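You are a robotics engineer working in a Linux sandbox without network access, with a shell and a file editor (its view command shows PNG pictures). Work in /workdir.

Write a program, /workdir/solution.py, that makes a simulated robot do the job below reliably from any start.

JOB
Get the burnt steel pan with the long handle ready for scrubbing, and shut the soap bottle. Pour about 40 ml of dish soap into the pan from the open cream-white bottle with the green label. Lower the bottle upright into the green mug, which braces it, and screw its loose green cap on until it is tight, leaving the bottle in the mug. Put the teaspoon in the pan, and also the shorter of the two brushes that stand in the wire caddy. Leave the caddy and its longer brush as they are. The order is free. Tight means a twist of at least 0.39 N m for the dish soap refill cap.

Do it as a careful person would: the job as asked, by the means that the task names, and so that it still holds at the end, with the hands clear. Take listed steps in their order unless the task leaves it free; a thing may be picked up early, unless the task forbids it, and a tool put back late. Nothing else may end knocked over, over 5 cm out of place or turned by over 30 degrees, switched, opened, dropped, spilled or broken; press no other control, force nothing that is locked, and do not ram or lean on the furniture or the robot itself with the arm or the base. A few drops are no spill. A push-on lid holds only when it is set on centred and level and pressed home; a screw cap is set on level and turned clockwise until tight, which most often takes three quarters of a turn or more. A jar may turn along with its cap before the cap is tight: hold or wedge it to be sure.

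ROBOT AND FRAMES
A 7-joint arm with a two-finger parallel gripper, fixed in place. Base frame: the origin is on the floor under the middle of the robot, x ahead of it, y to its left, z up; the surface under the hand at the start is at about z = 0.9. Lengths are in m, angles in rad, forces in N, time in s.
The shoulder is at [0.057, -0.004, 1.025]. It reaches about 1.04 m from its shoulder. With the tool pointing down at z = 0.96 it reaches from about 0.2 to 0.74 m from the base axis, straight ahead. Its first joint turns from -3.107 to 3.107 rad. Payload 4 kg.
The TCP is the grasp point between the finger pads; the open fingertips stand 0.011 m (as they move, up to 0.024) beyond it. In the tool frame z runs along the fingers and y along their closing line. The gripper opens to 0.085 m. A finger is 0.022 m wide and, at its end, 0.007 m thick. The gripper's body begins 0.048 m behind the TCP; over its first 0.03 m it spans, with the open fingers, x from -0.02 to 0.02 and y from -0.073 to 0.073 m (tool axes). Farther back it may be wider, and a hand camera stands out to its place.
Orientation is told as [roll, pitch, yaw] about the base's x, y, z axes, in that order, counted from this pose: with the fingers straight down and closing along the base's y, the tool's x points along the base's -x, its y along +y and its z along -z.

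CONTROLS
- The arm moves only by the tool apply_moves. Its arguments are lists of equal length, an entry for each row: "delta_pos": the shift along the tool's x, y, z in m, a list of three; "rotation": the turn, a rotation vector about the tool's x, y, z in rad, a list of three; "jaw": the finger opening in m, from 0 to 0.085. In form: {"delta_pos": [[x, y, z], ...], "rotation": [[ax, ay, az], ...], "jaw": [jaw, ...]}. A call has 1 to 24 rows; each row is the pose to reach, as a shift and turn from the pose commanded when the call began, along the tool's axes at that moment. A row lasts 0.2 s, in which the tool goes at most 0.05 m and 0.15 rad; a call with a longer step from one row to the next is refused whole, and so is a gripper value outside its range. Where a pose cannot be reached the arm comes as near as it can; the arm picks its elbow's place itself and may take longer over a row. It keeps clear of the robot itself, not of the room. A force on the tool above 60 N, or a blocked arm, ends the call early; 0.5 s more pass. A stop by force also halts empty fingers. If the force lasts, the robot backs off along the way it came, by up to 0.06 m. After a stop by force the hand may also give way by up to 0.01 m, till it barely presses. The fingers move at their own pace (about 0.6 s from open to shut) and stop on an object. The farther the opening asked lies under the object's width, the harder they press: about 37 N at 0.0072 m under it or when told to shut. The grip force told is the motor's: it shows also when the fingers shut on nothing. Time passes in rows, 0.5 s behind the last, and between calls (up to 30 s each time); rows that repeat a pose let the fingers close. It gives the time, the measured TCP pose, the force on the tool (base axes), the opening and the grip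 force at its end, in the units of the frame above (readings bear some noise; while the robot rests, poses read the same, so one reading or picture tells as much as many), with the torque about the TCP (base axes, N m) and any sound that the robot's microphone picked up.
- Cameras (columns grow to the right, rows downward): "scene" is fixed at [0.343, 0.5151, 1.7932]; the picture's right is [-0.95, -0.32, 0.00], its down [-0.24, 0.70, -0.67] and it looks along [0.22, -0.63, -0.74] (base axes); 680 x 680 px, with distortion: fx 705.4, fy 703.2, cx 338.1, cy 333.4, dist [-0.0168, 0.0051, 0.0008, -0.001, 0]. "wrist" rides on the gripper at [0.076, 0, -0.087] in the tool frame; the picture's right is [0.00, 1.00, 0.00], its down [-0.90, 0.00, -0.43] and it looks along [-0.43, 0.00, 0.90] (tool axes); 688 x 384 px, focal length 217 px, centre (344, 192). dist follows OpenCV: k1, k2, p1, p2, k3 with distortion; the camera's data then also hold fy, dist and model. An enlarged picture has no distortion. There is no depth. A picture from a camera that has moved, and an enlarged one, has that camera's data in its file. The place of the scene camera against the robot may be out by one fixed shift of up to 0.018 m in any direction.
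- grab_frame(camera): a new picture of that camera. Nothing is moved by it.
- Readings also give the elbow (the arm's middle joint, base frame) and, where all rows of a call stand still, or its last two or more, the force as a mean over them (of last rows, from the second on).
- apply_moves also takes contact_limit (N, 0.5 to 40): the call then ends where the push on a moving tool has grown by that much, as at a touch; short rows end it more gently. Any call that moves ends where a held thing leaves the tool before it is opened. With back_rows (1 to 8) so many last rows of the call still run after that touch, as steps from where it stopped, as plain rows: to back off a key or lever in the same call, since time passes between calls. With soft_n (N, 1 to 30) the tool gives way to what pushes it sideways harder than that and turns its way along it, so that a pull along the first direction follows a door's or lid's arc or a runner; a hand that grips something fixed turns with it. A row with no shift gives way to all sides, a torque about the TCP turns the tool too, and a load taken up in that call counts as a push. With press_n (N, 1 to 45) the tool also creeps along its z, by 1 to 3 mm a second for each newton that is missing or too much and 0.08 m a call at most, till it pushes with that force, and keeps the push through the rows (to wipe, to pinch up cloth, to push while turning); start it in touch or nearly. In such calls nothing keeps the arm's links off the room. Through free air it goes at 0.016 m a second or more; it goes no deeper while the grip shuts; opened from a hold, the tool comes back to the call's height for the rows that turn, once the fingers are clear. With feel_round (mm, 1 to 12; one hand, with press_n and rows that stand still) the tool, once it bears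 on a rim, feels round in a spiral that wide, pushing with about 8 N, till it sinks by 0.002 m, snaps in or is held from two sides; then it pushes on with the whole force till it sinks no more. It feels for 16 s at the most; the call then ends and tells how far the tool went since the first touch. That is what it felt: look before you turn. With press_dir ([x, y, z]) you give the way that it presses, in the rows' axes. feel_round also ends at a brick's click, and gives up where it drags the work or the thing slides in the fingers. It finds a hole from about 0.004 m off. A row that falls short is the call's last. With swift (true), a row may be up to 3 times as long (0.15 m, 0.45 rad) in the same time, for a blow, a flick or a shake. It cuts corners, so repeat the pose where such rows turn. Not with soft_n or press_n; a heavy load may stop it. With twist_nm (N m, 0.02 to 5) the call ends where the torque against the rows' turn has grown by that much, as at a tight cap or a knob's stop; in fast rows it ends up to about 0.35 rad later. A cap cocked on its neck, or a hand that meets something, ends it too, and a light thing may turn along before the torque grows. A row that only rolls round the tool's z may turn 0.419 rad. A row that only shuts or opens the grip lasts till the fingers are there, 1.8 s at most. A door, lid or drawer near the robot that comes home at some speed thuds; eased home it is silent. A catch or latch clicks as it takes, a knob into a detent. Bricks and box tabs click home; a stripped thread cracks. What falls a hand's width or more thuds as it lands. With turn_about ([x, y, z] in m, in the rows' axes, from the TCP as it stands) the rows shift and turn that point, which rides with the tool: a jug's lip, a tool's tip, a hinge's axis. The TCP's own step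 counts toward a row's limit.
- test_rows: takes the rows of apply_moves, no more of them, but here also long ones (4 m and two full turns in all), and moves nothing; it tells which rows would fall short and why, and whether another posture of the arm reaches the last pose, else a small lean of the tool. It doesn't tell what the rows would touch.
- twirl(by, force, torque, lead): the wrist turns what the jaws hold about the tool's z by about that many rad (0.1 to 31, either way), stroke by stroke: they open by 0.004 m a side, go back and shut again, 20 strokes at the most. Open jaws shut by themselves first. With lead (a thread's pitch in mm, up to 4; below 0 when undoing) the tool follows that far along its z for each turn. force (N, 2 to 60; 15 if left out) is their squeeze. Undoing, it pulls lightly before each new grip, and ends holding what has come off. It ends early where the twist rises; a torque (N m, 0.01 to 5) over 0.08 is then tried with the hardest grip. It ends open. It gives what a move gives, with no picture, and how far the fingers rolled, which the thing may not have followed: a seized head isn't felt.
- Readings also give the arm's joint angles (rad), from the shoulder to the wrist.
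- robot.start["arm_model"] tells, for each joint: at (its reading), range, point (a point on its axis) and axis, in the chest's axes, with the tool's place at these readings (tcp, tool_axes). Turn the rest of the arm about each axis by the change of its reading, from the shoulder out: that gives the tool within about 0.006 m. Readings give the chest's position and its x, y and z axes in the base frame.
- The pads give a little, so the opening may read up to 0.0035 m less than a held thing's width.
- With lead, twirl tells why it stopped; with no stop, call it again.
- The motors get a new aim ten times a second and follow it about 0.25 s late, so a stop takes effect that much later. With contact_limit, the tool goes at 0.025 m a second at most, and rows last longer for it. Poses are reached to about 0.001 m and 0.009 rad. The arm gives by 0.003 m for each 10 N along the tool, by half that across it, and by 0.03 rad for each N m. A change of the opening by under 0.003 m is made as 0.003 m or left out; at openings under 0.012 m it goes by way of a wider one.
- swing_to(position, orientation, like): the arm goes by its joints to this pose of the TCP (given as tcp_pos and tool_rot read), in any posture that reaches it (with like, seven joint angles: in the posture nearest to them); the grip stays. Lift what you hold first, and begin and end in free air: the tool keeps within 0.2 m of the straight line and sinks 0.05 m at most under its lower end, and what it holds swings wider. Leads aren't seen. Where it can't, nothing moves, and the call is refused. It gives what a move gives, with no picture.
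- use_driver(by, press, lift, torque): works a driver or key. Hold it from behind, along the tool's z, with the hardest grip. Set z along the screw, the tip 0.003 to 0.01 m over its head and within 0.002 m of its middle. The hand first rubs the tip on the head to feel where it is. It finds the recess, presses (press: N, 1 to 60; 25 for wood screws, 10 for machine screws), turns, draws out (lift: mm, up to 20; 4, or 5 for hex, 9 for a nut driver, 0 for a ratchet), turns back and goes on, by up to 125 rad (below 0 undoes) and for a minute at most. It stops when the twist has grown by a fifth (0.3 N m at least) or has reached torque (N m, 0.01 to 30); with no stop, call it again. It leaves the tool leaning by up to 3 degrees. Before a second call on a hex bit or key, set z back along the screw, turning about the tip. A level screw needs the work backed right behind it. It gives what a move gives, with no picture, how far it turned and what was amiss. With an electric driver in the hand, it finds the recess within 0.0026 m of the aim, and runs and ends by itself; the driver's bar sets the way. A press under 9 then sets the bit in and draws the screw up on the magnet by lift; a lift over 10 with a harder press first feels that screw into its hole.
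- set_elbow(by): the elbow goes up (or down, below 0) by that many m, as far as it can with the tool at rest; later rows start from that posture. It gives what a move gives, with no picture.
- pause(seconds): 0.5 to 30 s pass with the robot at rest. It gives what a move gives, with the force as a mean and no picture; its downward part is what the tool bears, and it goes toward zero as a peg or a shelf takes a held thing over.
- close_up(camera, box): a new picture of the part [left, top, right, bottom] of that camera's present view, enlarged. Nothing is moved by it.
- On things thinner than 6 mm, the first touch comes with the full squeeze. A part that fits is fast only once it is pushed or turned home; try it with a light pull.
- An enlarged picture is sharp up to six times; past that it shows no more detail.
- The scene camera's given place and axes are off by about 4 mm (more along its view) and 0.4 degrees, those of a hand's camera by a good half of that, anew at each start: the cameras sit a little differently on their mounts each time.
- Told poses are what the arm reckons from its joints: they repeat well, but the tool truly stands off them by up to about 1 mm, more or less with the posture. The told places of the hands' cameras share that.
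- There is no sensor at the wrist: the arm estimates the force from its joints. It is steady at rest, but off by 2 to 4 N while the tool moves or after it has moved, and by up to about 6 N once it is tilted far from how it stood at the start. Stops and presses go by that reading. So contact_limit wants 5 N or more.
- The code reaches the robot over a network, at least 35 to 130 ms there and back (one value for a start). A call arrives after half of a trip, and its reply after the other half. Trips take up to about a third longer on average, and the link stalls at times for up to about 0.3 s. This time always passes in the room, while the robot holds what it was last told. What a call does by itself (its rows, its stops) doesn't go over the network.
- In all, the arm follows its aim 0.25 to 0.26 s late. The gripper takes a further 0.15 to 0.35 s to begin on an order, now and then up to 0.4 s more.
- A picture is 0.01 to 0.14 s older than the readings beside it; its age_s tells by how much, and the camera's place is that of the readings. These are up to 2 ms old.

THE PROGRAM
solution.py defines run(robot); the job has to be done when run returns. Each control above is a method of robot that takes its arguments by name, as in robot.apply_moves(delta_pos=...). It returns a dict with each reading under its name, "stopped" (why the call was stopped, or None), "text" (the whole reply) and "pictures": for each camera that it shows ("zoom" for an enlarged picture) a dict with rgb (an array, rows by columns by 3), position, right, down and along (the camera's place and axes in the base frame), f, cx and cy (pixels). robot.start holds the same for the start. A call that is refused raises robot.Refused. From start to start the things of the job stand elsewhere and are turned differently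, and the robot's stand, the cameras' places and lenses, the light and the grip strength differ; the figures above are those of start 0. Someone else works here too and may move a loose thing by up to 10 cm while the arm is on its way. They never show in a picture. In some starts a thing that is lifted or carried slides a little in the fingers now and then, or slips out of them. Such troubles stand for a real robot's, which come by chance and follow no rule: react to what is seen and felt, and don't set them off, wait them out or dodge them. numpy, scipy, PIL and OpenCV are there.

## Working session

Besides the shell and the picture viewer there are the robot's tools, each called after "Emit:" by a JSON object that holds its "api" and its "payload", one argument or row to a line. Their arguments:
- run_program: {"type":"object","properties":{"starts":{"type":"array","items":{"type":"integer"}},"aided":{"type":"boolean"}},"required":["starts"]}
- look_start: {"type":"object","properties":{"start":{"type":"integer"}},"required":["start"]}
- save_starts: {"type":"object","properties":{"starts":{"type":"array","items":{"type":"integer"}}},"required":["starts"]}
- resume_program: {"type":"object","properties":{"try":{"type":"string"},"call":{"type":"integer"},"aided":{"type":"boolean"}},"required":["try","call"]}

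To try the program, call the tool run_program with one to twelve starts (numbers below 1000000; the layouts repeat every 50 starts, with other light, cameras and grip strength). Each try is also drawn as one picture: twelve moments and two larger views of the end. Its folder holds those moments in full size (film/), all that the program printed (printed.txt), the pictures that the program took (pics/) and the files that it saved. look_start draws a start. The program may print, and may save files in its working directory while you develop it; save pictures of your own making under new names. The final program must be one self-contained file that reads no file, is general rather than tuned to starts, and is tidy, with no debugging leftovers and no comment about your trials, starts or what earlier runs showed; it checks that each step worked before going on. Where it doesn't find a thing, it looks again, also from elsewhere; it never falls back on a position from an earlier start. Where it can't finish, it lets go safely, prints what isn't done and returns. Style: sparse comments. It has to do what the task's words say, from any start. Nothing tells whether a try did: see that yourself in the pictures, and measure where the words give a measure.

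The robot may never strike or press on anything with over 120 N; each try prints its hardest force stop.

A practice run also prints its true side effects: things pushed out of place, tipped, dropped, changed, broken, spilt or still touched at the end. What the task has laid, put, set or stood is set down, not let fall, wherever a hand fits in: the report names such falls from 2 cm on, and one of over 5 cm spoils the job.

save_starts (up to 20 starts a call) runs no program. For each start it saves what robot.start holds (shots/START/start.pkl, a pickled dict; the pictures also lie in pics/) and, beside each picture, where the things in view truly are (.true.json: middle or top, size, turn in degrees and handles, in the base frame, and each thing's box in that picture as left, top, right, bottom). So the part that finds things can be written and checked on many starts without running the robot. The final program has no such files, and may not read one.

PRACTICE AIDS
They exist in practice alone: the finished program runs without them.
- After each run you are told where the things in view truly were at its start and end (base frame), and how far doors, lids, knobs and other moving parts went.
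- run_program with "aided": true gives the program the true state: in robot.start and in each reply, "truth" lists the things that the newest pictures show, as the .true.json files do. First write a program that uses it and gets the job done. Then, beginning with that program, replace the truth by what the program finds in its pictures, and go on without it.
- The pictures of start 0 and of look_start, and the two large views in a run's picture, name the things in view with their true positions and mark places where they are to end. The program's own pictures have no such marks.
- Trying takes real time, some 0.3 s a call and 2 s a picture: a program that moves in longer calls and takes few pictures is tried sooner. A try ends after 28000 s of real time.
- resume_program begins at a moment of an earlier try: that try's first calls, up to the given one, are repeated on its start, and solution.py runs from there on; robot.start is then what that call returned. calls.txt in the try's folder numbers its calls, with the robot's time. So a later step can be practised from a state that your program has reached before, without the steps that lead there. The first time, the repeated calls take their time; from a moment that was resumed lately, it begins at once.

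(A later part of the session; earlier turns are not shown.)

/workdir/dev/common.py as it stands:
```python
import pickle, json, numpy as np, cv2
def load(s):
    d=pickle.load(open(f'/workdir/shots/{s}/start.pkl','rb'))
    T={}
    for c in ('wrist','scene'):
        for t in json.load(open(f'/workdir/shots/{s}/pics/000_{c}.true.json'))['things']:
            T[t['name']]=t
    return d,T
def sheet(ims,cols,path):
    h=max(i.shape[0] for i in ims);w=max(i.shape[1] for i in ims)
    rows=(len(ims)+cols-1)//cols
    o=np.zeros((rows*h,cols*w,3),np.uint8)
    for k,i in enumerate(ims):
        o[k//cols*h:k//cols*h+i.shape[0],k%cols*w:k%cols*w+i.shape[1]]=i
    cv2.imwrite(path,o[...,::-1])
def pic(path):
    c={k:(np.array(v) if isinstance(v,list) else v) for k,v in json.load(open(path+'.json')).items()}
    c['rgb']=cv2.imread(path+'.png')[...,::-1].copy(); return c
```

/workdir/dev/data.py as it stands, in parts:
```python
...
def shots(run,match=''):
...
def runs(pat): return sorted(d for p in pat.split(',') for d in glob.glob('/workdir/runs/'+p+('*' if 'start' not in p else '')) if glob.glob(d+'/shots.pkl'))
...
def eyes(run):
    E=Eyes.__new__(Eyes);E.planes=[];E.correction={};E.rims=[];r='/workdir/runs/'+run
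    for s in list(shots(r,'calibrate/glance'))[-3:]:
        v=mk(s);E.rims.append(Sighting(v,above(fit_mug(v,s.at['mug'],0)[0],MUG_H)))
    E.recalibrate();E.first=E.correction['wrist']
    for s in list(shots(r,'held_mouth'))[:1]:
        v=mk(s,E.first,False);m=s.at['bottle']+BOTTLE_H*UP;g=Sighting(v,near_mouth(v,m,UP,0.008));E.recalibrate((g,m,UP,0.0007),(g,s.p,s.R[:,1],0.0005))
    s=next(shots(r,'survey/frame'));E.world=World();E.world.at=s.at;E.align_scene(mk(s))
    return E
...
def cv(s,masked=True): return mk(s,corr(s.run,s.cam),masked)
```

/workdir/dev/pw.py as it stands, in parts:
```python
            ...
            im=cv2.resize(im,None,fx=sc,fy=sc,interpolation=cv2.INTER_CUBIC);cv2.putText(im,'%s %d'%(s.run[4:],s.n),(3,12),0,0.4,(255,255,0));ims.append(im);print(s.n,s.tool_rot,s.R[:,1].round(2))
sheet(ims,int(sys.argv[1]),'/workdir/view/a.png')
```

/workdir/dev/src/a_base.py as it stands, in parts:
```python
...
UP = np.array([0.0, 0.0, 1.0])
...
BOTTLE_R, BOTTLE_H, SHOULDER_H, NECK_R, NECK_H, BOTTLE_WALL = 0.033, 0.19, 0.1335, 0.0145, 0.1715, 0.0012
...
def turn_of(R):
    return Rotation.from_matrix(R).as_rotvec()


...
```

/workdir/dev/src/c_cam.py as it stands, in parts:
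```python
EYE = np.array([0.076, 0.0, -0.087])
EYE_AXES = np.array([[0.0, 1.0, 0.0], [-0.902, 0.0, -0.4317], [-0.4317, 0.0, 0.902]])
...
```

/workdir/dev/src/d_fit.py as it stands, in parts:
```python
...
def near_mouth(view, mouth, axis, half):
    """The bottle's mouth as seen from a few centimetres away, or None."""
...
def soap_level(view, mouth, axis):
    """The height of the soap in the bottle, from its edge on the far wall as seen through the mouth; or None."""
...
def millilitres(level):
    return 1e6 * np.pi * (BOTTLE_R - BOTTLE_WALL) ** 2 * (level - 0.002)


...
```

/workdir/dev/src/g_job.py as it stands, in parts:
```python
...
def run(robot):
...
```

```bash
cd /workdir/dev; grep -n "" ../runs/037_start330/log.txt | sed -n '/clasp:cap/,+14p' | head -24 | cut -c1-330; grep -h "held thing left" ../runs/0[23]*/log.txt | cut -c1-200; grep -n "moved" ../runs/037_start332/log.txt | grep -v grab_frame | cut -c1-120 | head -12;  grep -n "moved:pan" ../runs/037_start332/log.txt | head -3 | cut -c1-100; grep -n "confirm:pan/frame" ../runs/037_start332/log.txt | head -3 | cut -c1-100
```

```text
199:119 216.8 apply_moves cap/set_cap/clasp:cap/grip p[0.4812, -0.1001, 0.9272] w0.0355 F[-1.2, 0.0, 0.6]   
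200:120 0.0 close_up cap/set_cap/held_cap/close_up pNone w0.0000 FNone   
201:  held cap [0.6  0.02] 0.71
202:121 218.2 apply_moves cap/set_cap/lift p[0.4805, -0.0998, 0.9777] w0.0355 F[-0.9, -0.2, -0.4]   cap[0.479, -0.1, 0.959] y-90 t0
203:122 220.7 apply_moves cap/set_cap/travel/move p[0.4006, -0.1767, 1.1512] w0.0000 F[0.3, 0.8, 1.5] stopped in row 9: the held thing left the tool; the commanded pose is  heard: thud cap[0.207, -0.129, 0.941] y-101 t28
204:  TROUBLE cap the arm was stopped on its way stopped in row 9: the held thing left the tool; the commande
205:123 222.2 pause let_go/wait p[0.4006, -0.1768, 1.1512] w0.0000 F[-0.1, -0.3, 0.4]  heard: thud 
206:124 223.8 apply_moves let_go/release/grip p[0.4006, -0.1768, 1.1513] w0.0528 F[0.0, -0.3, 0.4]   
207:125 225.3 apply_moves let_go/release/withdraw/go p[0.3997, -0.1774, 1.2314] w0.0528 F[-1.6, -0.3, -0.2]   
208:126 226.6 apply_moves let_go/grip p[0.3998, -0.1771, 1.2314] w0.0851 F[-1.7, 0.2, 0.0]   
209:  STEP cap 126
210:127 229.7 apply_moves cap/set_cap/find:bottle/confirm:bottle/hover:bottle/travel/move p[0.2105, -0.3085, 1.1509] w0.0851 F[-0.4, -0.9, 0.1]   
211:128 0.0 close_up cap/set_cap/find:bottle/confirm:bottle/check:bottle/glance:bottle/close_up pNone w0.0000 FNone   
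212:  score 0.69
213:  measure bottle (array([ 0.23131616, -0.35086592,  0.907     ]), None)
144 241.4 apply_moves tighten/go p[0.2182, -0.1652, 1.1399] w0.0228 F[-0.1, 0.4, -1.9] stopped in row 5: the held thing left the tool; the commanded pose is now the measured one  cap[0.22, -0.165, 1.0
160 264.6 apply_moves tighten/go p[0.2193, -0.1661, 1.1429] w0.0228 F[-1.2, 0.4, -1.4] stopped in row 5: the held thing left the tool; the commanded pose is now the measured one  bottle[0.221, -0.166,
91 154.4 apply_moves soap/lift p[0.295, -0.0457, 1.1033] w0.0284 F[-1.1, -0.5, 0.1] stopped in row 6: the held thing left the tool; the commanded pose is now the measured one  bottle[0.294, -0.046, 1.
  TROUBLE soap the bottle did not come up with the hand stopped in row 6: the held thing left the tool; the commanded pose is now the measured one
126 194.1 apply_moves tighten/go p[0.2968, -0.2182, 1.1375] w0.0240 F[-1.2, 0.7, 1.9] stopped in row 4: the held thing left the tool; the commanded pose is now the measured one  mug[0.311, -0.201, 0.9
141 216.8 apply_moves tighten/go p[0.301, -0.219, 1.143] w0.0260 F[3.4, -0.8, 1.0] stopped in row 5: the held thing left the tool; the commanded pose is now the measured one  cap[0.303, -0.217, 1.092]
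123 193.2 apply_moves tighten/go p[0.2546, -0.2539, 1.1373] w0.0238 F[-0.1, 0.9, -0.8] stopped in row 4: the held thing left the tool; the commanded pose is now the measured one  cap[0.257, -0.253, 1.
151 231.9 apply_moves tighten/go p[0.2527, -0.2496, 1.1098] w0.0504 F[-0.7, 1.9, 15.6] stopped in row 5: the held thing left the tool; the commanded pose is now the measured one  bottle[0.258, -0.254,
152 232.8 apply_moves tighten/go p[0.2559, -0.2533, 1.1641] w0.0241 F[-0.3, 0.6, 1.0] stopped in row 2: the held thing left the tool; the commanded pose is now the measured one  bottle[0.258, -0.253, 
165 252.2 apply_moves tighten/go p[0.2585, -0.254, 1.1422] w0.0238 F[0.6, 0.8, -0.5] stopped in row 5: the held thing left the tool; the commanded pose is now the measured one  bottle[0.26, -0.253, 1.
137 220.1 apply_moves set_cap/travel/move p[0.397, -0.2143, 1.16] w0.0000 F[1.5, 1.6, -0.2] stopped in row 11: the held thing left the tool; the commanded pose is now the measured one  cap[0.481, -0.1
  TROUBLE set_cap the arm was stopped on its way stopped in row 11: the held thing left the tool; the commanded pose is now the measured one
32 51.7 apply_moves soap/lift p[0.673, -0.2237, 1.1164] w0.0000 F[-0.2, 0.0, -0.5] stopped in row 8: the held thing left the tool; the commanded pose is now the measured one  bottle[0.668, -0.225, 0.9
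  TROUBLE soap the bottle did not come up with the hand stopped in row 8: the held thing left the tool; the commanded pose is now the measured one
170 262.7 apply_moves tighten/go p[0.3566, -0.2273, 1.1345] w0.0141 F[-0.3, -0.5, 1.0] stopped in row 4: the held thing left the tool; the commanded pose is now the measured one  
186 286.8 apply_moves tighten/go p[0.3592, -0.2277, 1.143] w0.0336 F[-0.9, 0.1, -0.4] stopped in row 5: the held thing left the tool; the commanded pose is now the measured one  bottle[0.362, -0.226, 
136 218.0 apply_moves tighten/go p[0.2543, -0.1003, 1.1406] w0.0228 F[1.4, 0.2, -1.0] stopped in row 5: the held thing left the tool; the commanded pose is now the measured one  bottle[0.259, -0.099, 
167 259.3 apply_moves tighten/go p[0.2558, -0.1013, 1.1402] w0.0236 F[1.8, -0.4, -1.0] stopped in row 5: the held thing left the tool; the commanded pose is now the measured one  bottle[0.263, -0.101,
194 301.0 apply_moves tighten/spin p[0.2604, -0.1049, 1.0849] w0.0588 F[2.1, -0.1, 9.4] stopped in row 3: the held thing left the tool; the commanded pose is now the measured one  bottle[0.273, -0.099
251 381.7 apply_moves tighten/go p[0.3032, -0.1037, 1.1551] w0.0244 F[1.7, 0.8, 0.9] stopped in row 2: the held thing left the tool; the commanded pose is now the measured one  bottle[0.329, -0.128, 1
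  TROUBLE tighten the cap does not get tight stopped in row 2: the held thing left the tool; the commanded pose is now the measured one
282 430.8 apply_moves tighten/go p[0.3278, -0.1308, 1.0973] w0.0340 F[1.3, 0.5, 1.6] stopped in row 5: the held thing left the tool; the commanded pose is now the measured one  bottle[0.342, -0.125, 1
339 509.7 apply_moves tighten/go p[0.3656, -0.1245, 1.1368] w0.0228 F[1.6, 0.4, -0.9] stopped in row 4: the held thing left the tool; the commanded pose is now the measured one  bottle[0.367, -0.128, 
189 333.3 apply_moves attempt/cap/set_cap/travel/move p[0.3589, -0.2539, 1.1587] w0.0000 F[-0.3, 0.3, 1.1] stopped in row 11: the held thing left the tool; the commanded pose is joints allow a turn ab
  TROUBLE cap the arm was stopped on its way stopped in row 11: the held thing left the tool; the command
160 291.6 apply_moves cap/go p[0.2616, -0.4576, 1.1339] w0.0333 F[-0.7, 0.7, -1.3] stopped in row 5: the held thing left the tool; the commanded pose is  joints allow a turn about the tool's z of: [1.
177 318.4 apply_moves cap/go p[0.2624, -0.4594, 1.1335] w0.0335 F[-0.3, -1.4, 0.1] stopped in row 5: the held thing left the tool; the commanded pose is  joints allow a turn about the tool's z of: [3.
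134 250.8 apply_moves cap/go p[0.21, -0.1715, 1.1382] w0.0239 F[0.3, 0.4, 0.7] stopped in row 5: the held thing left the tool; the commanded pose is  joints allow a turn about the tool's z of: [1.745,
153 277.0 apply_moves cap/go p[0.2109, -0.1707, 1.144] w0.0239 F[-0.7, 0.0, 1.7] stopped in row 5: the held thing left the tool; the commanded pose is  joints allow a turn about the tool's z of: [2.96
133 251.1 apply_moves cap/go p[0.2422, -0.3122, 1.1339] w0.0241 F[0.3, -0.9, -0.6] stopped in row 5: the held thing left the tool; the commanded pose is  joints allow a turn about the tool's z of: [1.
151 276.9 apply_moves cap/go p[0.2432, -0.3131, 1.1405] w0.0241 F[0.6, -0.2, -1.6] stopped in row 5: the held thing left the tool; the commanded pose is  joints allow a turn about the tool's z of: [3.
160 276.4 apply_moves cap/go p[0.3119, -0.0974, 1.1388] w0.0229 F[-0.9, 0.4, -0.4] stopped in row 5: the held thing left the tool; the commanded pose is  joints allow a turn about the tool's z of: [1.
178 300.2 apply_moves cap/go p[0.3132, -0.0971, 1.1424] w0.0229 F[-0.3, 0.7, 0.1] stopped in row 5: the held thing left the tool; the commanded pose is  joints allow a turn about the tool's z of: [3.4
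209 361.4 apply_moves spoon/take_rod:spoon/lift p[0.4376, -0.2756, 0.9755] w0.0000 F[-1.1, -0.2, -0.7] stopped in row 4: the held thing left the tool; the commanded pose is  joints allow a turn about 
  TROUBLE spoon the spoon did not come up with the hand stopped in row 4: the held thing left the tool; the commande
142 416.4 apply_moves stroke/go p[0.3124, -0.1001, 1.1359] w0.0237 F[-0.5, 0.5, -1.3] stopped in row 4: the held thing left the tool; the commanded pose is   bottle[0.314, -0.1, 1.002] y2 t0 mug[0.331
168 446.4 apply_moves stroke/go p[0.3115, -0.0997, 1.1322] w0.0229 F[-1.8, 0.7, -0.4] stopped in row 4: the held thing left the tool; the commanded pose is   mug[0.332, -0.099, 0.947] y4 t0
194 476.4 apply_moves stroke/go p[0.3104, -0.0981, 1.1265] w0.0229 F[-1.2, -0.3, -0.1] stopped in row 4: the held thing left the tool; the commanded pose is   bottle[0.314, -0.1, 1.002] y63 t0 mug[0.3
125 241.3 apply_moves cap/go p[0.2988, -0.0508, 1.139] w0.0333 F[-1.5, -0.2, -0.5] stopped in row 5: the held thing left the tool; the commanded pose is   cap[0.3, -0.051, 1.093] y29 t0
143 266.1 apply_moves cap/go p[0.2999, -0.0497, 1.1427] w0.0228 F[-1.9, 2.7, -1.3] stopped in row 5: the held thing left the tool; the commanded pose is   bottle[0.301, -0.05, 1.002] y-117 t0 cap[0.30
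122 228.7 apply_moves cap/go p[0.3241, -0.4315, 1.1322] w0.0231 F[-2.2, -1.7, -2.6] stopped in row 5: the held thing left the tool; the commanded pose is   
141 256.8 apply_moves cap/go p[0.3257, -0.4303, 1.1321] w0.0229 F[-0.8, -1.5, -3.4] stopped in row 5: the held thing left the tool; the commanded pose is   bottle[0.324, -0.428, 1.002] y16 t0 cap[0.32
49 105.1 apply_moves soap/lift p[0.6289, -0.079, 1.0849] w0.0289 F[0.5, 0.8, 2.6] stopped in row 5: the held thing left the tool; the commanded pose is   bottle[0.626, -0.082, 0.995] y93 t0
  TROUBLE soap the bottle did not come up with the hand stopped in row 5: the held thing left the tool; the commande
260 448.3 apply_moves cap/go p[0.2579, -0.2479, 1.142] w0.0229 F[0.9, 0.0, -2.0] stopped in row 5: the held thing left the tool; the commanded pose is   bottle[0.258, -0.249, 1.002] y67 t0 cap[0.258, 
279 474.2 apply_moves cap/go p[0.2577, -0.2457, 1.1406] w0.0231 F[0.2, 1.1, -1.0] stopped in row 5: the held thing left the tool; the commanded pose is   bottle[0.254, -0.247, 1.002] y45 t0 mug[0.237,
131 231.9 apply_moves cap/rub_round p[0.3724, -0.1408, 1.1265] w0.0211 F[-0.4, -1.4, 5.2] stopped in row 4: the held thing left the tool; the commanded pose is   bottle[0.373, -0.141, 1.002] y172 t0 c
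151 259.6 apply_moves cap/go p[0.3707, -0.1427, 1.1356] w0.0329 F[-1.3, -1.6, -1.2] stopped in row 5: the held thing left the tool; the commanded pose is   bottle[0.373, -0.142, 1.002] y171 t0 cap[0.3
165 284.0 apply_moves cap/go p[0.3729, -0.1421, 1.1388] w0.0244 F[0.3, 2.0, -0.2] stopped in row 5: the held thing left the tool; the commanded pose is   bottle[0.374, -0.142, 1.002] y167 t0 cap[0.374
176 301.7 apply_moves cap/go p[0.3753, -0.1419, 1.1397] w0.0236 F[0.2, -0.3, -0.9] stopped in row 5: the held thing left the tool; the commanded pose is   cap[0.375, -0.142, 1.092] y-12 t0
191 325.2 apply_moves cap/go p[0.3758, -0.1412, 1.1357] w0.0240 F[1.7, 0.6, -0.6] stopped in row 5: the held thing left the tool; the commanded pose is   bottle[0.377, -0.14, 1.002] y156 t0 cap[0.377,
203 342.9 apply_moves cap/go p[0.3772, -0.1392, 1.1369] w0.0211 F[-0.5, -1.0, 0.6] stopped in row 5: the held thing left the tool; the commanded pose is   bottle[0.378, -0.14, 1.002] y152 t0 cap[0.378
215 359.6 apply_moves cap/go p[0.3779, -0.1396, 1.1366] w0.0236 F[-0.8, -0.1, -0.2] stopped in row 5: the held thing left the tool; the commanded pose is   bottle[0.378, -0.14, 1.002] y146 t0 cap[0.37
231 380.0 apply_moves cap/go p[0.3771, -0.1385, 1.1392] w0.0228 F[0.7, -0.5, -0.4] stopped in row 5: the held thing left the tool; the commanded pose is   bottle[0.378, -0.139, 1.002] y96 t0 cap[0.378
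181 314.3 apply_moves cap/go p[0.276, -0.198, 1.1373] w0.0244 F[-0.6, 0.1, -1.6] stopped in row 5: the held thing left the tool; the commanded pose is   
199 339.5 apply_moves cap/go p[0.2772, -0.1976, 1.1357] w0.0337 F[0.1, -1.1, -0.5] stopped in row 5: the held thing left the tool; the commanded pose is   bottle[0.277, -0.2, 1.002] y-43 t0 mug[0.265,
132 245.6 apply_moves cap/go p[0.2872, -0.1168, 1.1366] w0.0236 F[-0.7, -2.1, -0.5] stopped in row 5: the held thing left the tool; the commanded pose is   
150 270.8 apply_moves cap/go p[0.2883, -0.1172, 1.1423] w0.0236 F[0.4, 0.3, -3.1] stopped in row 5: the held thing left the tool; the commanded pose is   cap[0.29, -0.119, 1.092] y-57 t0
170 296.3 apply_moves cap/go p[0.3533, -0.2419, 1.137] w0.0230 F[0.3, 0.4, -1.2] stopped in row 5: the held thing left the tool; the commanded pose is   
188 321.7 apply_moves cap/go p[0.3542, -0.2415, 1.1376] w0.0336 F[-0.5, -0.1, -2.9] stopped in row 5: the held thing left the tool; the commanded pose is   cap[0.353, -0.241, 1.092] y-56 t0
127 230.7 apply_moves cap/go p[0.3538, -0.0834, 1.1395] w0.0235 F[1.9, 0.6, 0.3] stopped in row 5: the held thing left the tool; the commanded pose is   bottle[0.354, -0.085, 1.002] y-173 t0 cap[0.354
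145 255.7 apply_moves cap/go p[0.3544, -0.0836, 1.1406] w0.0235 F[1.8, 1.7, -0.9] stopped in row 5: the held thing left the tool; the commanded pose is   bottle[0.354, -0.084, 1.002] y143 t0
196 339.6 apply_moves cap/go p[0.222, -0.2232, 1.1398] w0.0228 F[-0.2, -0.7, 0.7] stopped in row 5: the held thing left the tool; the commanded pose is   
214 364.9 apply_moves cap/go p[0.2235, -0.2249, 1.1423] w0.0228 F[0.2, 0.4, 0.9] stopped in row 5: the held thing left the tool; the commanded pose is   bottle[0.223, -0.226, 1.002] y70 t0 cap[0.223, 
142 253.6 apply_moves cap/go p[0.2711, -0.2057, 1.1325] w0.0240 F[2.4, -0.2, -1.2] stopped in row 5: the held thing left the tool; the commanded pose is   mug[0.268, -0.226, 0.947] y-105 t0 cap[0.273,
160 279.1 apply_moves cap/go p[0.2727, -0.2066, 1.1401] w0.0240 F[2.0, 1.8, -0.5] stopped in row 5: the held thing left the tool; the commanded pose is   bottle[0.272, -0.209, 1.002] y-151 t0 mug[0.26
205 358.6 apply_moves cap/go p[0.2966, -0.2341, 1.1381] w0.0233 F[0.5, -1.2, -0.2] stopped in row 5: the held thing left the tool; the commanded pose is   cap[0.299, -0.234, 1.092] y5 t0
223 388.1 apply_moves cap/go p[0.2979, -0.2356, 1.1383] w0.0228 F[-0.2, -0.7, -1.4] stopped in row 5: the held thing left the tool; the commanded pose is   bottle[0.301, -0.234, 1.002] y-115 t0 cap[0.
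239 408.8 apply_moves cap/go p[0.3003, -0.2343, 1.1406] w0.0228 F[1.2, -1.5, -1.2] stopped in row 5: the held thing left the tool; the commanded pose is   bottle[0.301, -0.234, 1.002] y-173 t0 mug[0.2
126 236.6 apply_moves cap/go p[-0.0092, -0.4305, 1.1379] w0.0143 F[0.4, 2.0, -0.8] stopped in row 5: the held thing left the tool; the commanded pose is   bottle[-0.007, -0.432, 1.002] y-77 t0 cap[-0.
144 262.4 apply_moves cap/go p[-0.009, -0.432, 1.1383] w0.0337 F[-0.2, 1.4, -1.1] stopped in row 5: the held thing left the tool; the commanded pose is   bottle[-0.006, -0.432, 1.002] y-120 t0 cap[-0.
16 289.2 apply_moves stroke/go p[0.372, -0.1423, 1.1255] w0.0228 F[2.0, 0.1, 4.0] stopped in row 4: the held thing left the tool; the commanded pose is   bottle[0.372, -0.142, 1.002] y149 t1 cap[0.37,
32 309.6 apply_moves stroke/go p[0.372, -0.1408, 1.1252] w0.0221 F[-0.7, 0.5, -0.5] stopped in row 4: the held thing left the tool; the commanded pose is   bottle[0.374, -0.144, 1.003] y132 t2 mug[0.3
49 332.0 apply_moves stroke/go p[0.3714, -0.142, 1.1243] w0.0232 F[-0.9, 0.2, 3.4] stopped in row 4: the held thing left the tool; the commanded pose is   cap[0.376, -0.141, 1.092] y-58 t0
66 354.9 apply_moves stroke/go p[0.3763, -0.1411, 1.1249] w0.0199 F[1.2, 1.0, 0.3] stopped in row 4: the held thing left the tool; the commanded pose is   bottle[0.377, -0.14, 1.002] y111 t0 cap[0.377
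79 370.8 apply_moves stroke/go p[0.3796, -0.1406, 1.125] w0.0173 F[1.7, -0.2, -0.4] stopped in row 4: the held thing left the tool; the commanded pose is   bottle[0.377, -0.139, 1.002] y107 t0 cap[0.3
90 384.5 apply_moves stroke/go p[0.3769, -0.1385, 1.1256] w0.0163 F[-1.4, -0.4, -0.4] stopped in row 4: the held thing left the tool; the commanded pose is   mug[0.38, -0.157, 0.947] y-82 t0
107 406.7 apply_moves stroke/go p[0.3792, -0.1388, 1.1254] w0.0163 F[-0.2, -0.6, 0.1] stopped in row 4: the held thing left the tool; the commanded pose is   
124 428.4 apply_moves stroke/go p[0.3802, -0.1373, 1.1254] w0.0144 F[0.5, 1.3, -0.7] stopped in row 4: the held thing left the tool; the commanded pose is   bottle[0.379, -0.138, 1.002] y83 t0 cap[0.3
140 447.2 apply_moves stroke/go p[0.3757, -0.1351, 1.1251] w0.0161 F[0.4, 0.3, 3.7] stopped in row 4: the held thing left the tool; the commanded pose is   cap[0.38, -0.137, 1.092] y-106 t0
157 468.8 apply_moves stroke/go p[0.378, -0.1356, 1.126] w0.0079 F[2.4, 0.1, 0.4] stopped in row 4: the held thing left the tool; the commanded pose is   bottle[0.377, -0.137, 1.002] y66 t1 cap[0.376,
167 482.5 apply_moves stroke/go p[0.3821, -0.138, 1.1262] w0.0100 F[0.5, -2.6, 0.5] stopped in row 4: the held thing left the tool; the commanded pose is   cap[0.38, -0.137, 1.092] y-117 t0
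183 502.1 apply_moves stroke/go p[0.3776, -0.1351, 1.1252] w0.0115 F[1.0, 0.2, 2.3] stopped in row 4: the held thing left the tool; the commanded pose is   
83 379.8 apply_moves stroke/go p[0.3748, -0.1434, 1.1244] w0.0276 F[-2.0, -2.0, 0.4] stopped in row 4: the held thing left the tool; the commanded pose is   bottle[0.381, -0.14, 1.002] y-14 t0 cap[0.3
101 402.4 apply_moves stroke/go p[0.3804, -0.141, 1.1251] w0.0252 F[-0.7, -1.1, -1.7] stopped in row 4: the held thing left the tool; the commanded pose is   bottle[0.385, -0.14, 1.002] y-40 t0 cap[0.
212 403.0 apply_moves spoon/take_rod:spoon/lift p[0.5443, -0.189, 0.9755] w0.0000 F[-0.9, 0.5, 0.3] stopped in row 4: the held thing left the tool; the commanded pose is   spoon[0.548, -0.19, 0.907] y
  TROUBLE spoon the spoon did not come up with the hand stopped in row 4: the held thing left the tool; the commande
122 220.7 apply_moves cap/set_cap/travel/move p[0.4006, -0.1767, 1.1512] w0.0000 F[0.3, 0.8, 1.5] stopped in row 9: the held thing left the tool; the commanded pose is  heard: thud cap[0.207, -0.129, 
  TROUBLE cap the arm was stopped on its way stopped in row 9: the held thing left the tool; the commande
158 297.5 apply_moves spoon/take_rod:spoon/lift p[0.5819, -0.146, 0.9762] w0.0000 F[-1.0, -1.2, 0.9] stopped in row 4: the held thing left the tool; the commanded pose is   spoon[0.584, -0.149, 0.907]
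  TROUBLE spoon the spoon did not come up with the hand stopped in row 4: the held thing left the tool; the commande
8:6 REFUSED swing_to it found no way there; nothing moved
9:6 REFUSED swing_to it found no way there; nothing moved
11:7 REFUSED swing_to it found no way there; nothing moved
16:11 REFUSED swing_to it found no way there; nothing moved
18:12 REFUSED swing_to it found no way there; nothing moved
20:13 REFUSED swing_to it found no way there; nothing moved
107:  moved 0.65 0.82 [-0.015  0.009  0.   ] 0.16 0.71
109:  TROUBLE soap the pan has been moved 
161:  moved 0.65 0.81 [-0.015  0.009  0.   ] 0.16 0.71
163:  TROUBLE soap the pan has been moved 
214:  moved 0.65 0.83 [-0.015  0.009  0.   ] 0.16 0.72
216:  TROUBLE soap the pan has been moved 
106:60 0.0 grab_frame soap/pour/tip/carry:pan/moved:pan/frame pNone w0.0000 FNone   bottle[0.827, -0
160:95 0.0 grab_frame soap/pour/tip/carry:pan/moved:pan/frame pNone w0.0000 FNone   
213:129 0.0 grab_frame soap/pour/tip/carry:pan/moved:pan/frame pNone w0.0000 FNone   
63:35 0.0 grab_frame survey/find:pan/confirm:pan/frame pNone w0.0000 FNone   
69:38 0.0 grab_frame soap/find:pan/confirm:pan/frame pNone w0.0000 FNone   
123:72 0.0 grab_frame soap/find:pan/confirm:pan/frame pNone w0.0000 FNone   
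```

View /workdir/runs/037_start330/film.png

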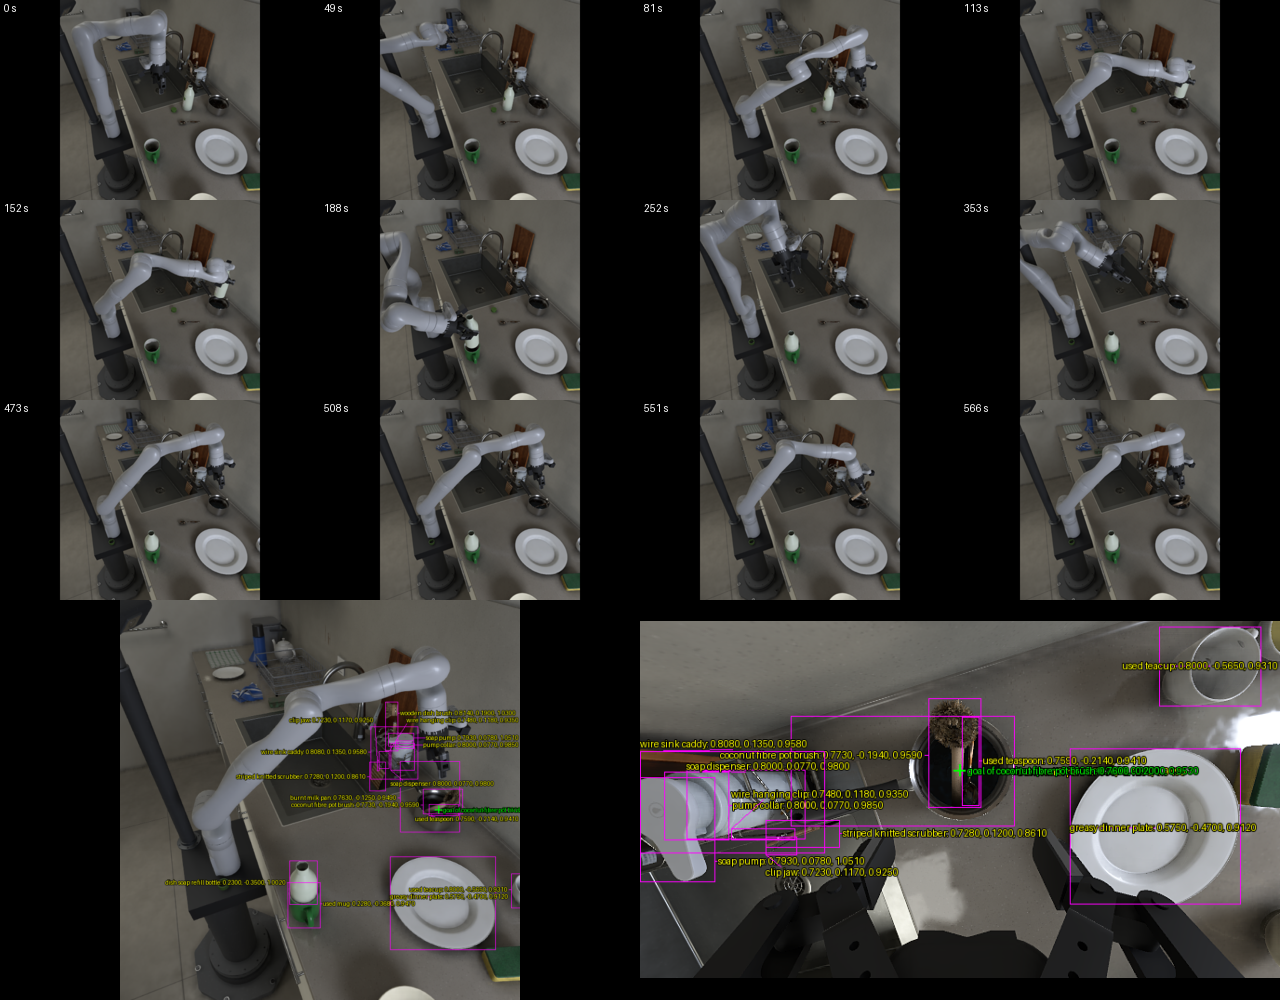

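```bash
cd /workdir/dev; export OMP_NUM_THREADS=1; cat > t12.py <<'E'
from data import *
ims=[]
for r in runs(sys.argv[1]):
    for s in shots(r,'held_mouth'):
        im=(255*(s.pic['rgb']/255.)**0.6).astype(np.uint8);h,w=im.shape[:2];im=im[:,(w-h)//2:(w+h)//2]
        im=cv2.resize(im,(300,300),interpolation=cv2.INTER_AREA);cv2.putText(im,'%s %d'%(s.run[9:],s.n),(3,12),0,0.4,(255,255,0));ims.append(im)
sheet(ims,6,'/workdir/view/a.png')
E
python3 t12.py 037_start330,037_start339; grep -E "held \[|dose|standing " ../runs/037_start33[09]/log.txt | cut -d: -f2 | tr '\n' ';'
```

```text
  standing 299.6 0.0;  held [-0.2  0.1  0.1];  held [-0.1 -0.4  0.1];  dose -1 99 4.3 33 300.2 265.9 True;  held [-0.1 -0.1  0.3];  held [-0.9 -0.8 -0.6];  dose -1 40 4.7 4 266.5 272.3 True;  held [-0.8 -0.9 -0.3];  held [-0.6 -0.8 -0.1];  dose -1 60 3.5 9 272.3 264.6 True;  held [-1.1 -0.9 -0.4];  held [-1.  -1.1 -0.1];  dose -1 47 1.9 3 265.9 264.0 True;  held [-4.4 -0.5 -1. ];  standing 296.4 0.0;  held [ 0.  -0.1 -0.2];  held [ 0.5 -0.4  0.3];  dose -1 96 4.7 33 296.4 267.2 True;  held [ 0.3 -0.3  0.1];  held [ 0.3  0.3 -0.7];  dose -1 51 4.7 7 266.5 262.7 True;  held [ 0.6 -0.3 -0.1];  held [0.7 0.1 0.4];  dose -1 50 3.5 5 257.0 248.8 True;  held [ 0.5 -0.3  0.6];
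```

View /workdir/view/a.png

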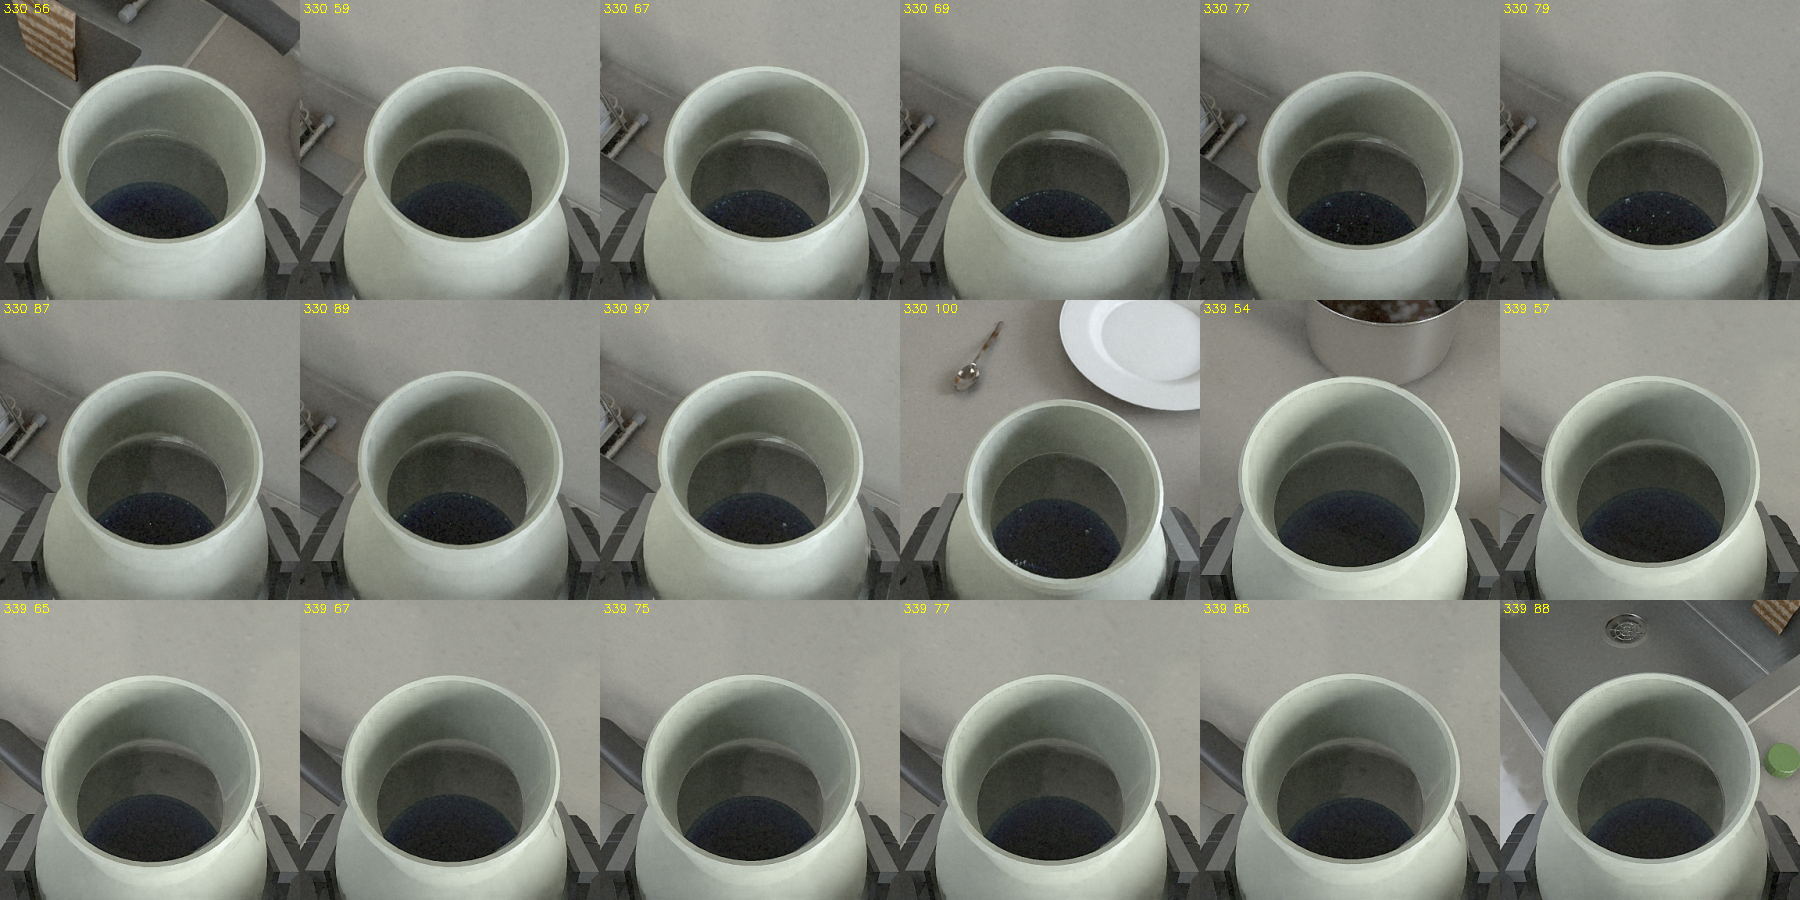

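```bash
cd /workdir/dev; export OMP_NUM_THREADS=1; cat ../runs/037_start330/pics/$(ls ../runs/037_start330/pics | grep zoom.json | sed -n 20p) | tr -d ' \n'; echo; cat > t13.py <<'E'
from data import *
for r in runs(sys.argv[1]):
    print(r.split('/')[-1])
    for s in shots(r,'held_mouth'):
        v=cv(s,False);stand='gripped' in s.tag
        if stand: guess=s.at['bottle']+BOTTLE_H*UP
        else: guess=v.position+loc@v.axes
        m=near_mouth(v,guess,UP,0.008)
        if m is None: print(' ',s.n,'none');continue
        loc=v.axes@(m-v.position)
        if stand: loc0=loc;ax=v.axes@UP;tax=s.R.T@UP
        f=lambda a:round(millilitres(soap_level(v,m,a) or 0.002),1)
        print(' ',s.n,'S' if stand else ' ',(1000*(loc-loc0)).round(2),f(ax@v.axes),f(s.R@tax),*(((1000*(s.R.T@(v.told-s.p)-EYE)).round(1),(1000*turn_of(EYE_AXES.T@v.told_axes@s.R)).round(1)) if len(sys.argv)>2 else ()))
E
python3 t13.py 037_start330,037_start339,037_start325 x 2>&1 | tail -30
```

```text
{"position":[0.7288,-0.1883,1.2489],"right":[0.4968,-0.8678,-0.0014],"down":[-0.7759,-0.4436,-0.4486],"along":[0.3887,0.2239,-0.8937],"f":432.2,"cx":341.0,"cy":197.0,"age_s":0.025}
  64 S [0. 0. 0.] 295.8 295.8 [-0.4  0.  -0.4] [ 1.5 -1.1  1.4]
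  67   [-0.03  0.09  0.08] 296.4 296.4 [-0.2  0.1 -0.1] [ 1.6 -1.3  0.2]
  75 none
  76 none
  79 none
  105 S [0. 0. 0.] 262.1 262.1 [-0.2  0.5 -0.6] [ 1.4 -2.6  1. ]
  108   [-0.98  7.34  3.28] 301.5 300.2 [-0.3  0.2 -0.4] [ 2.5 -1.1  0.9]
  110   [-0.96  7.53  3.45] 301.5 300.2 [ 0.   0.5 -0.5] [ 1.4 -0.7  0.6]
  118   [-0.94  7.58  3.46] 295.8 295.1 [ 0.   0.1 -0.4] [ 1.8 -1.5  1.5]
  122   [-0.94  7.6   3.47] 295.8 293.9 [ 0.8  0.4 -0.5] [ 0.5 -0.1  2.3]
037_start330
  56 S [0. 0. 0.] 299.6 299.6 [ 0.2  0.4 -0.6] [ 1.6 -1.4 -0.4]
  59   [-0.02  0.02  0.1 ] 300.2 300.2 [-0.   0.6 -0.6] [-0.2 -2.2 -0.8]
  67   [-0.05 -0.04 -0.  ] 266.5 266.5 [ 0.1  0.1 -0.5] [ 1.2 -1.2  0. ]
  69   [-0.01 -0.01  0.08] 267.2 267.2 [ 0.1  0.3 -0.4] [ 0.6 -1.2 -0.6]
  77   [-0.86  0.86 -0.13] 271.6 272.9 [-0.1  0.5 -0.7] [ 1.7 -2.6 -1.4]
  79   [-0.87  0.86 -0.13] 272.3 273.5 [-0.   0.5 -0.5] [ 0.6 -2.7 -1.2]
  87   [-0.85  0.81 -0.12] 266.5 265.9 [ 0.3  0.6 -0.3] [-0.3 -1.3 -1. ]
  89   [-0.85  0.81 -0.13] 266.5 267.2 [-0.3  0.4 -0.6] [-0.9 -2.3  0.2]
  97   [-0.84  0.77 -0.12] 264.0 264.6 [-0.3  0.3 -0.3] [ 0.3 -2.6 -1.4]
  100   [-0.33  5.41  0.95] 278.6 278.0 [ 1.   0.4 -0.1] [ 0.2 -0.6 -0.2]
037_start339
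  54 S [0. 0. 0.] 296.4 296.4 [-0.4  0.  -0.8] [ 0.4 -1.8  1.3]
  57   [-0.03 -0.03 -0.04] 297.0 296.4 [-0.4 -0.1 -0.9] [ 0.4 -0.8  1.5]
  65   [-0.   -0.08  0.02] 266.5 267.2 [-0.  -0.4 -0.5] [ 0.8 -2.2  1.1]
  67   [ 0.03 -0.09 -0.03] 266.5 266.5 [-0.2 -0.4 -0.7] [ 0.4 -1.7  1.6]
  75   [ 0.22  0.08 -0.51] 261.5 262.1 [-0.3  0.1 -1. ] [ 0.7 -2.6  0.9]
  77   [ 0.03 -0.26  0.02] 257.6 257.0 [ 0.  -0.3 -1. ] [-0.7 -1.1  2.4]
  85   [ 0.05 -0.38  0.07] 248.1 248.8 [-0.1  0.1 -0.6] [ 0.2 -2.5  1.5]
  88   [ 0.07 -0.41  0.11] 246.2 244.3 [-0.2 -0.3 -0.4] [-0.9  0.1  2. ]
```

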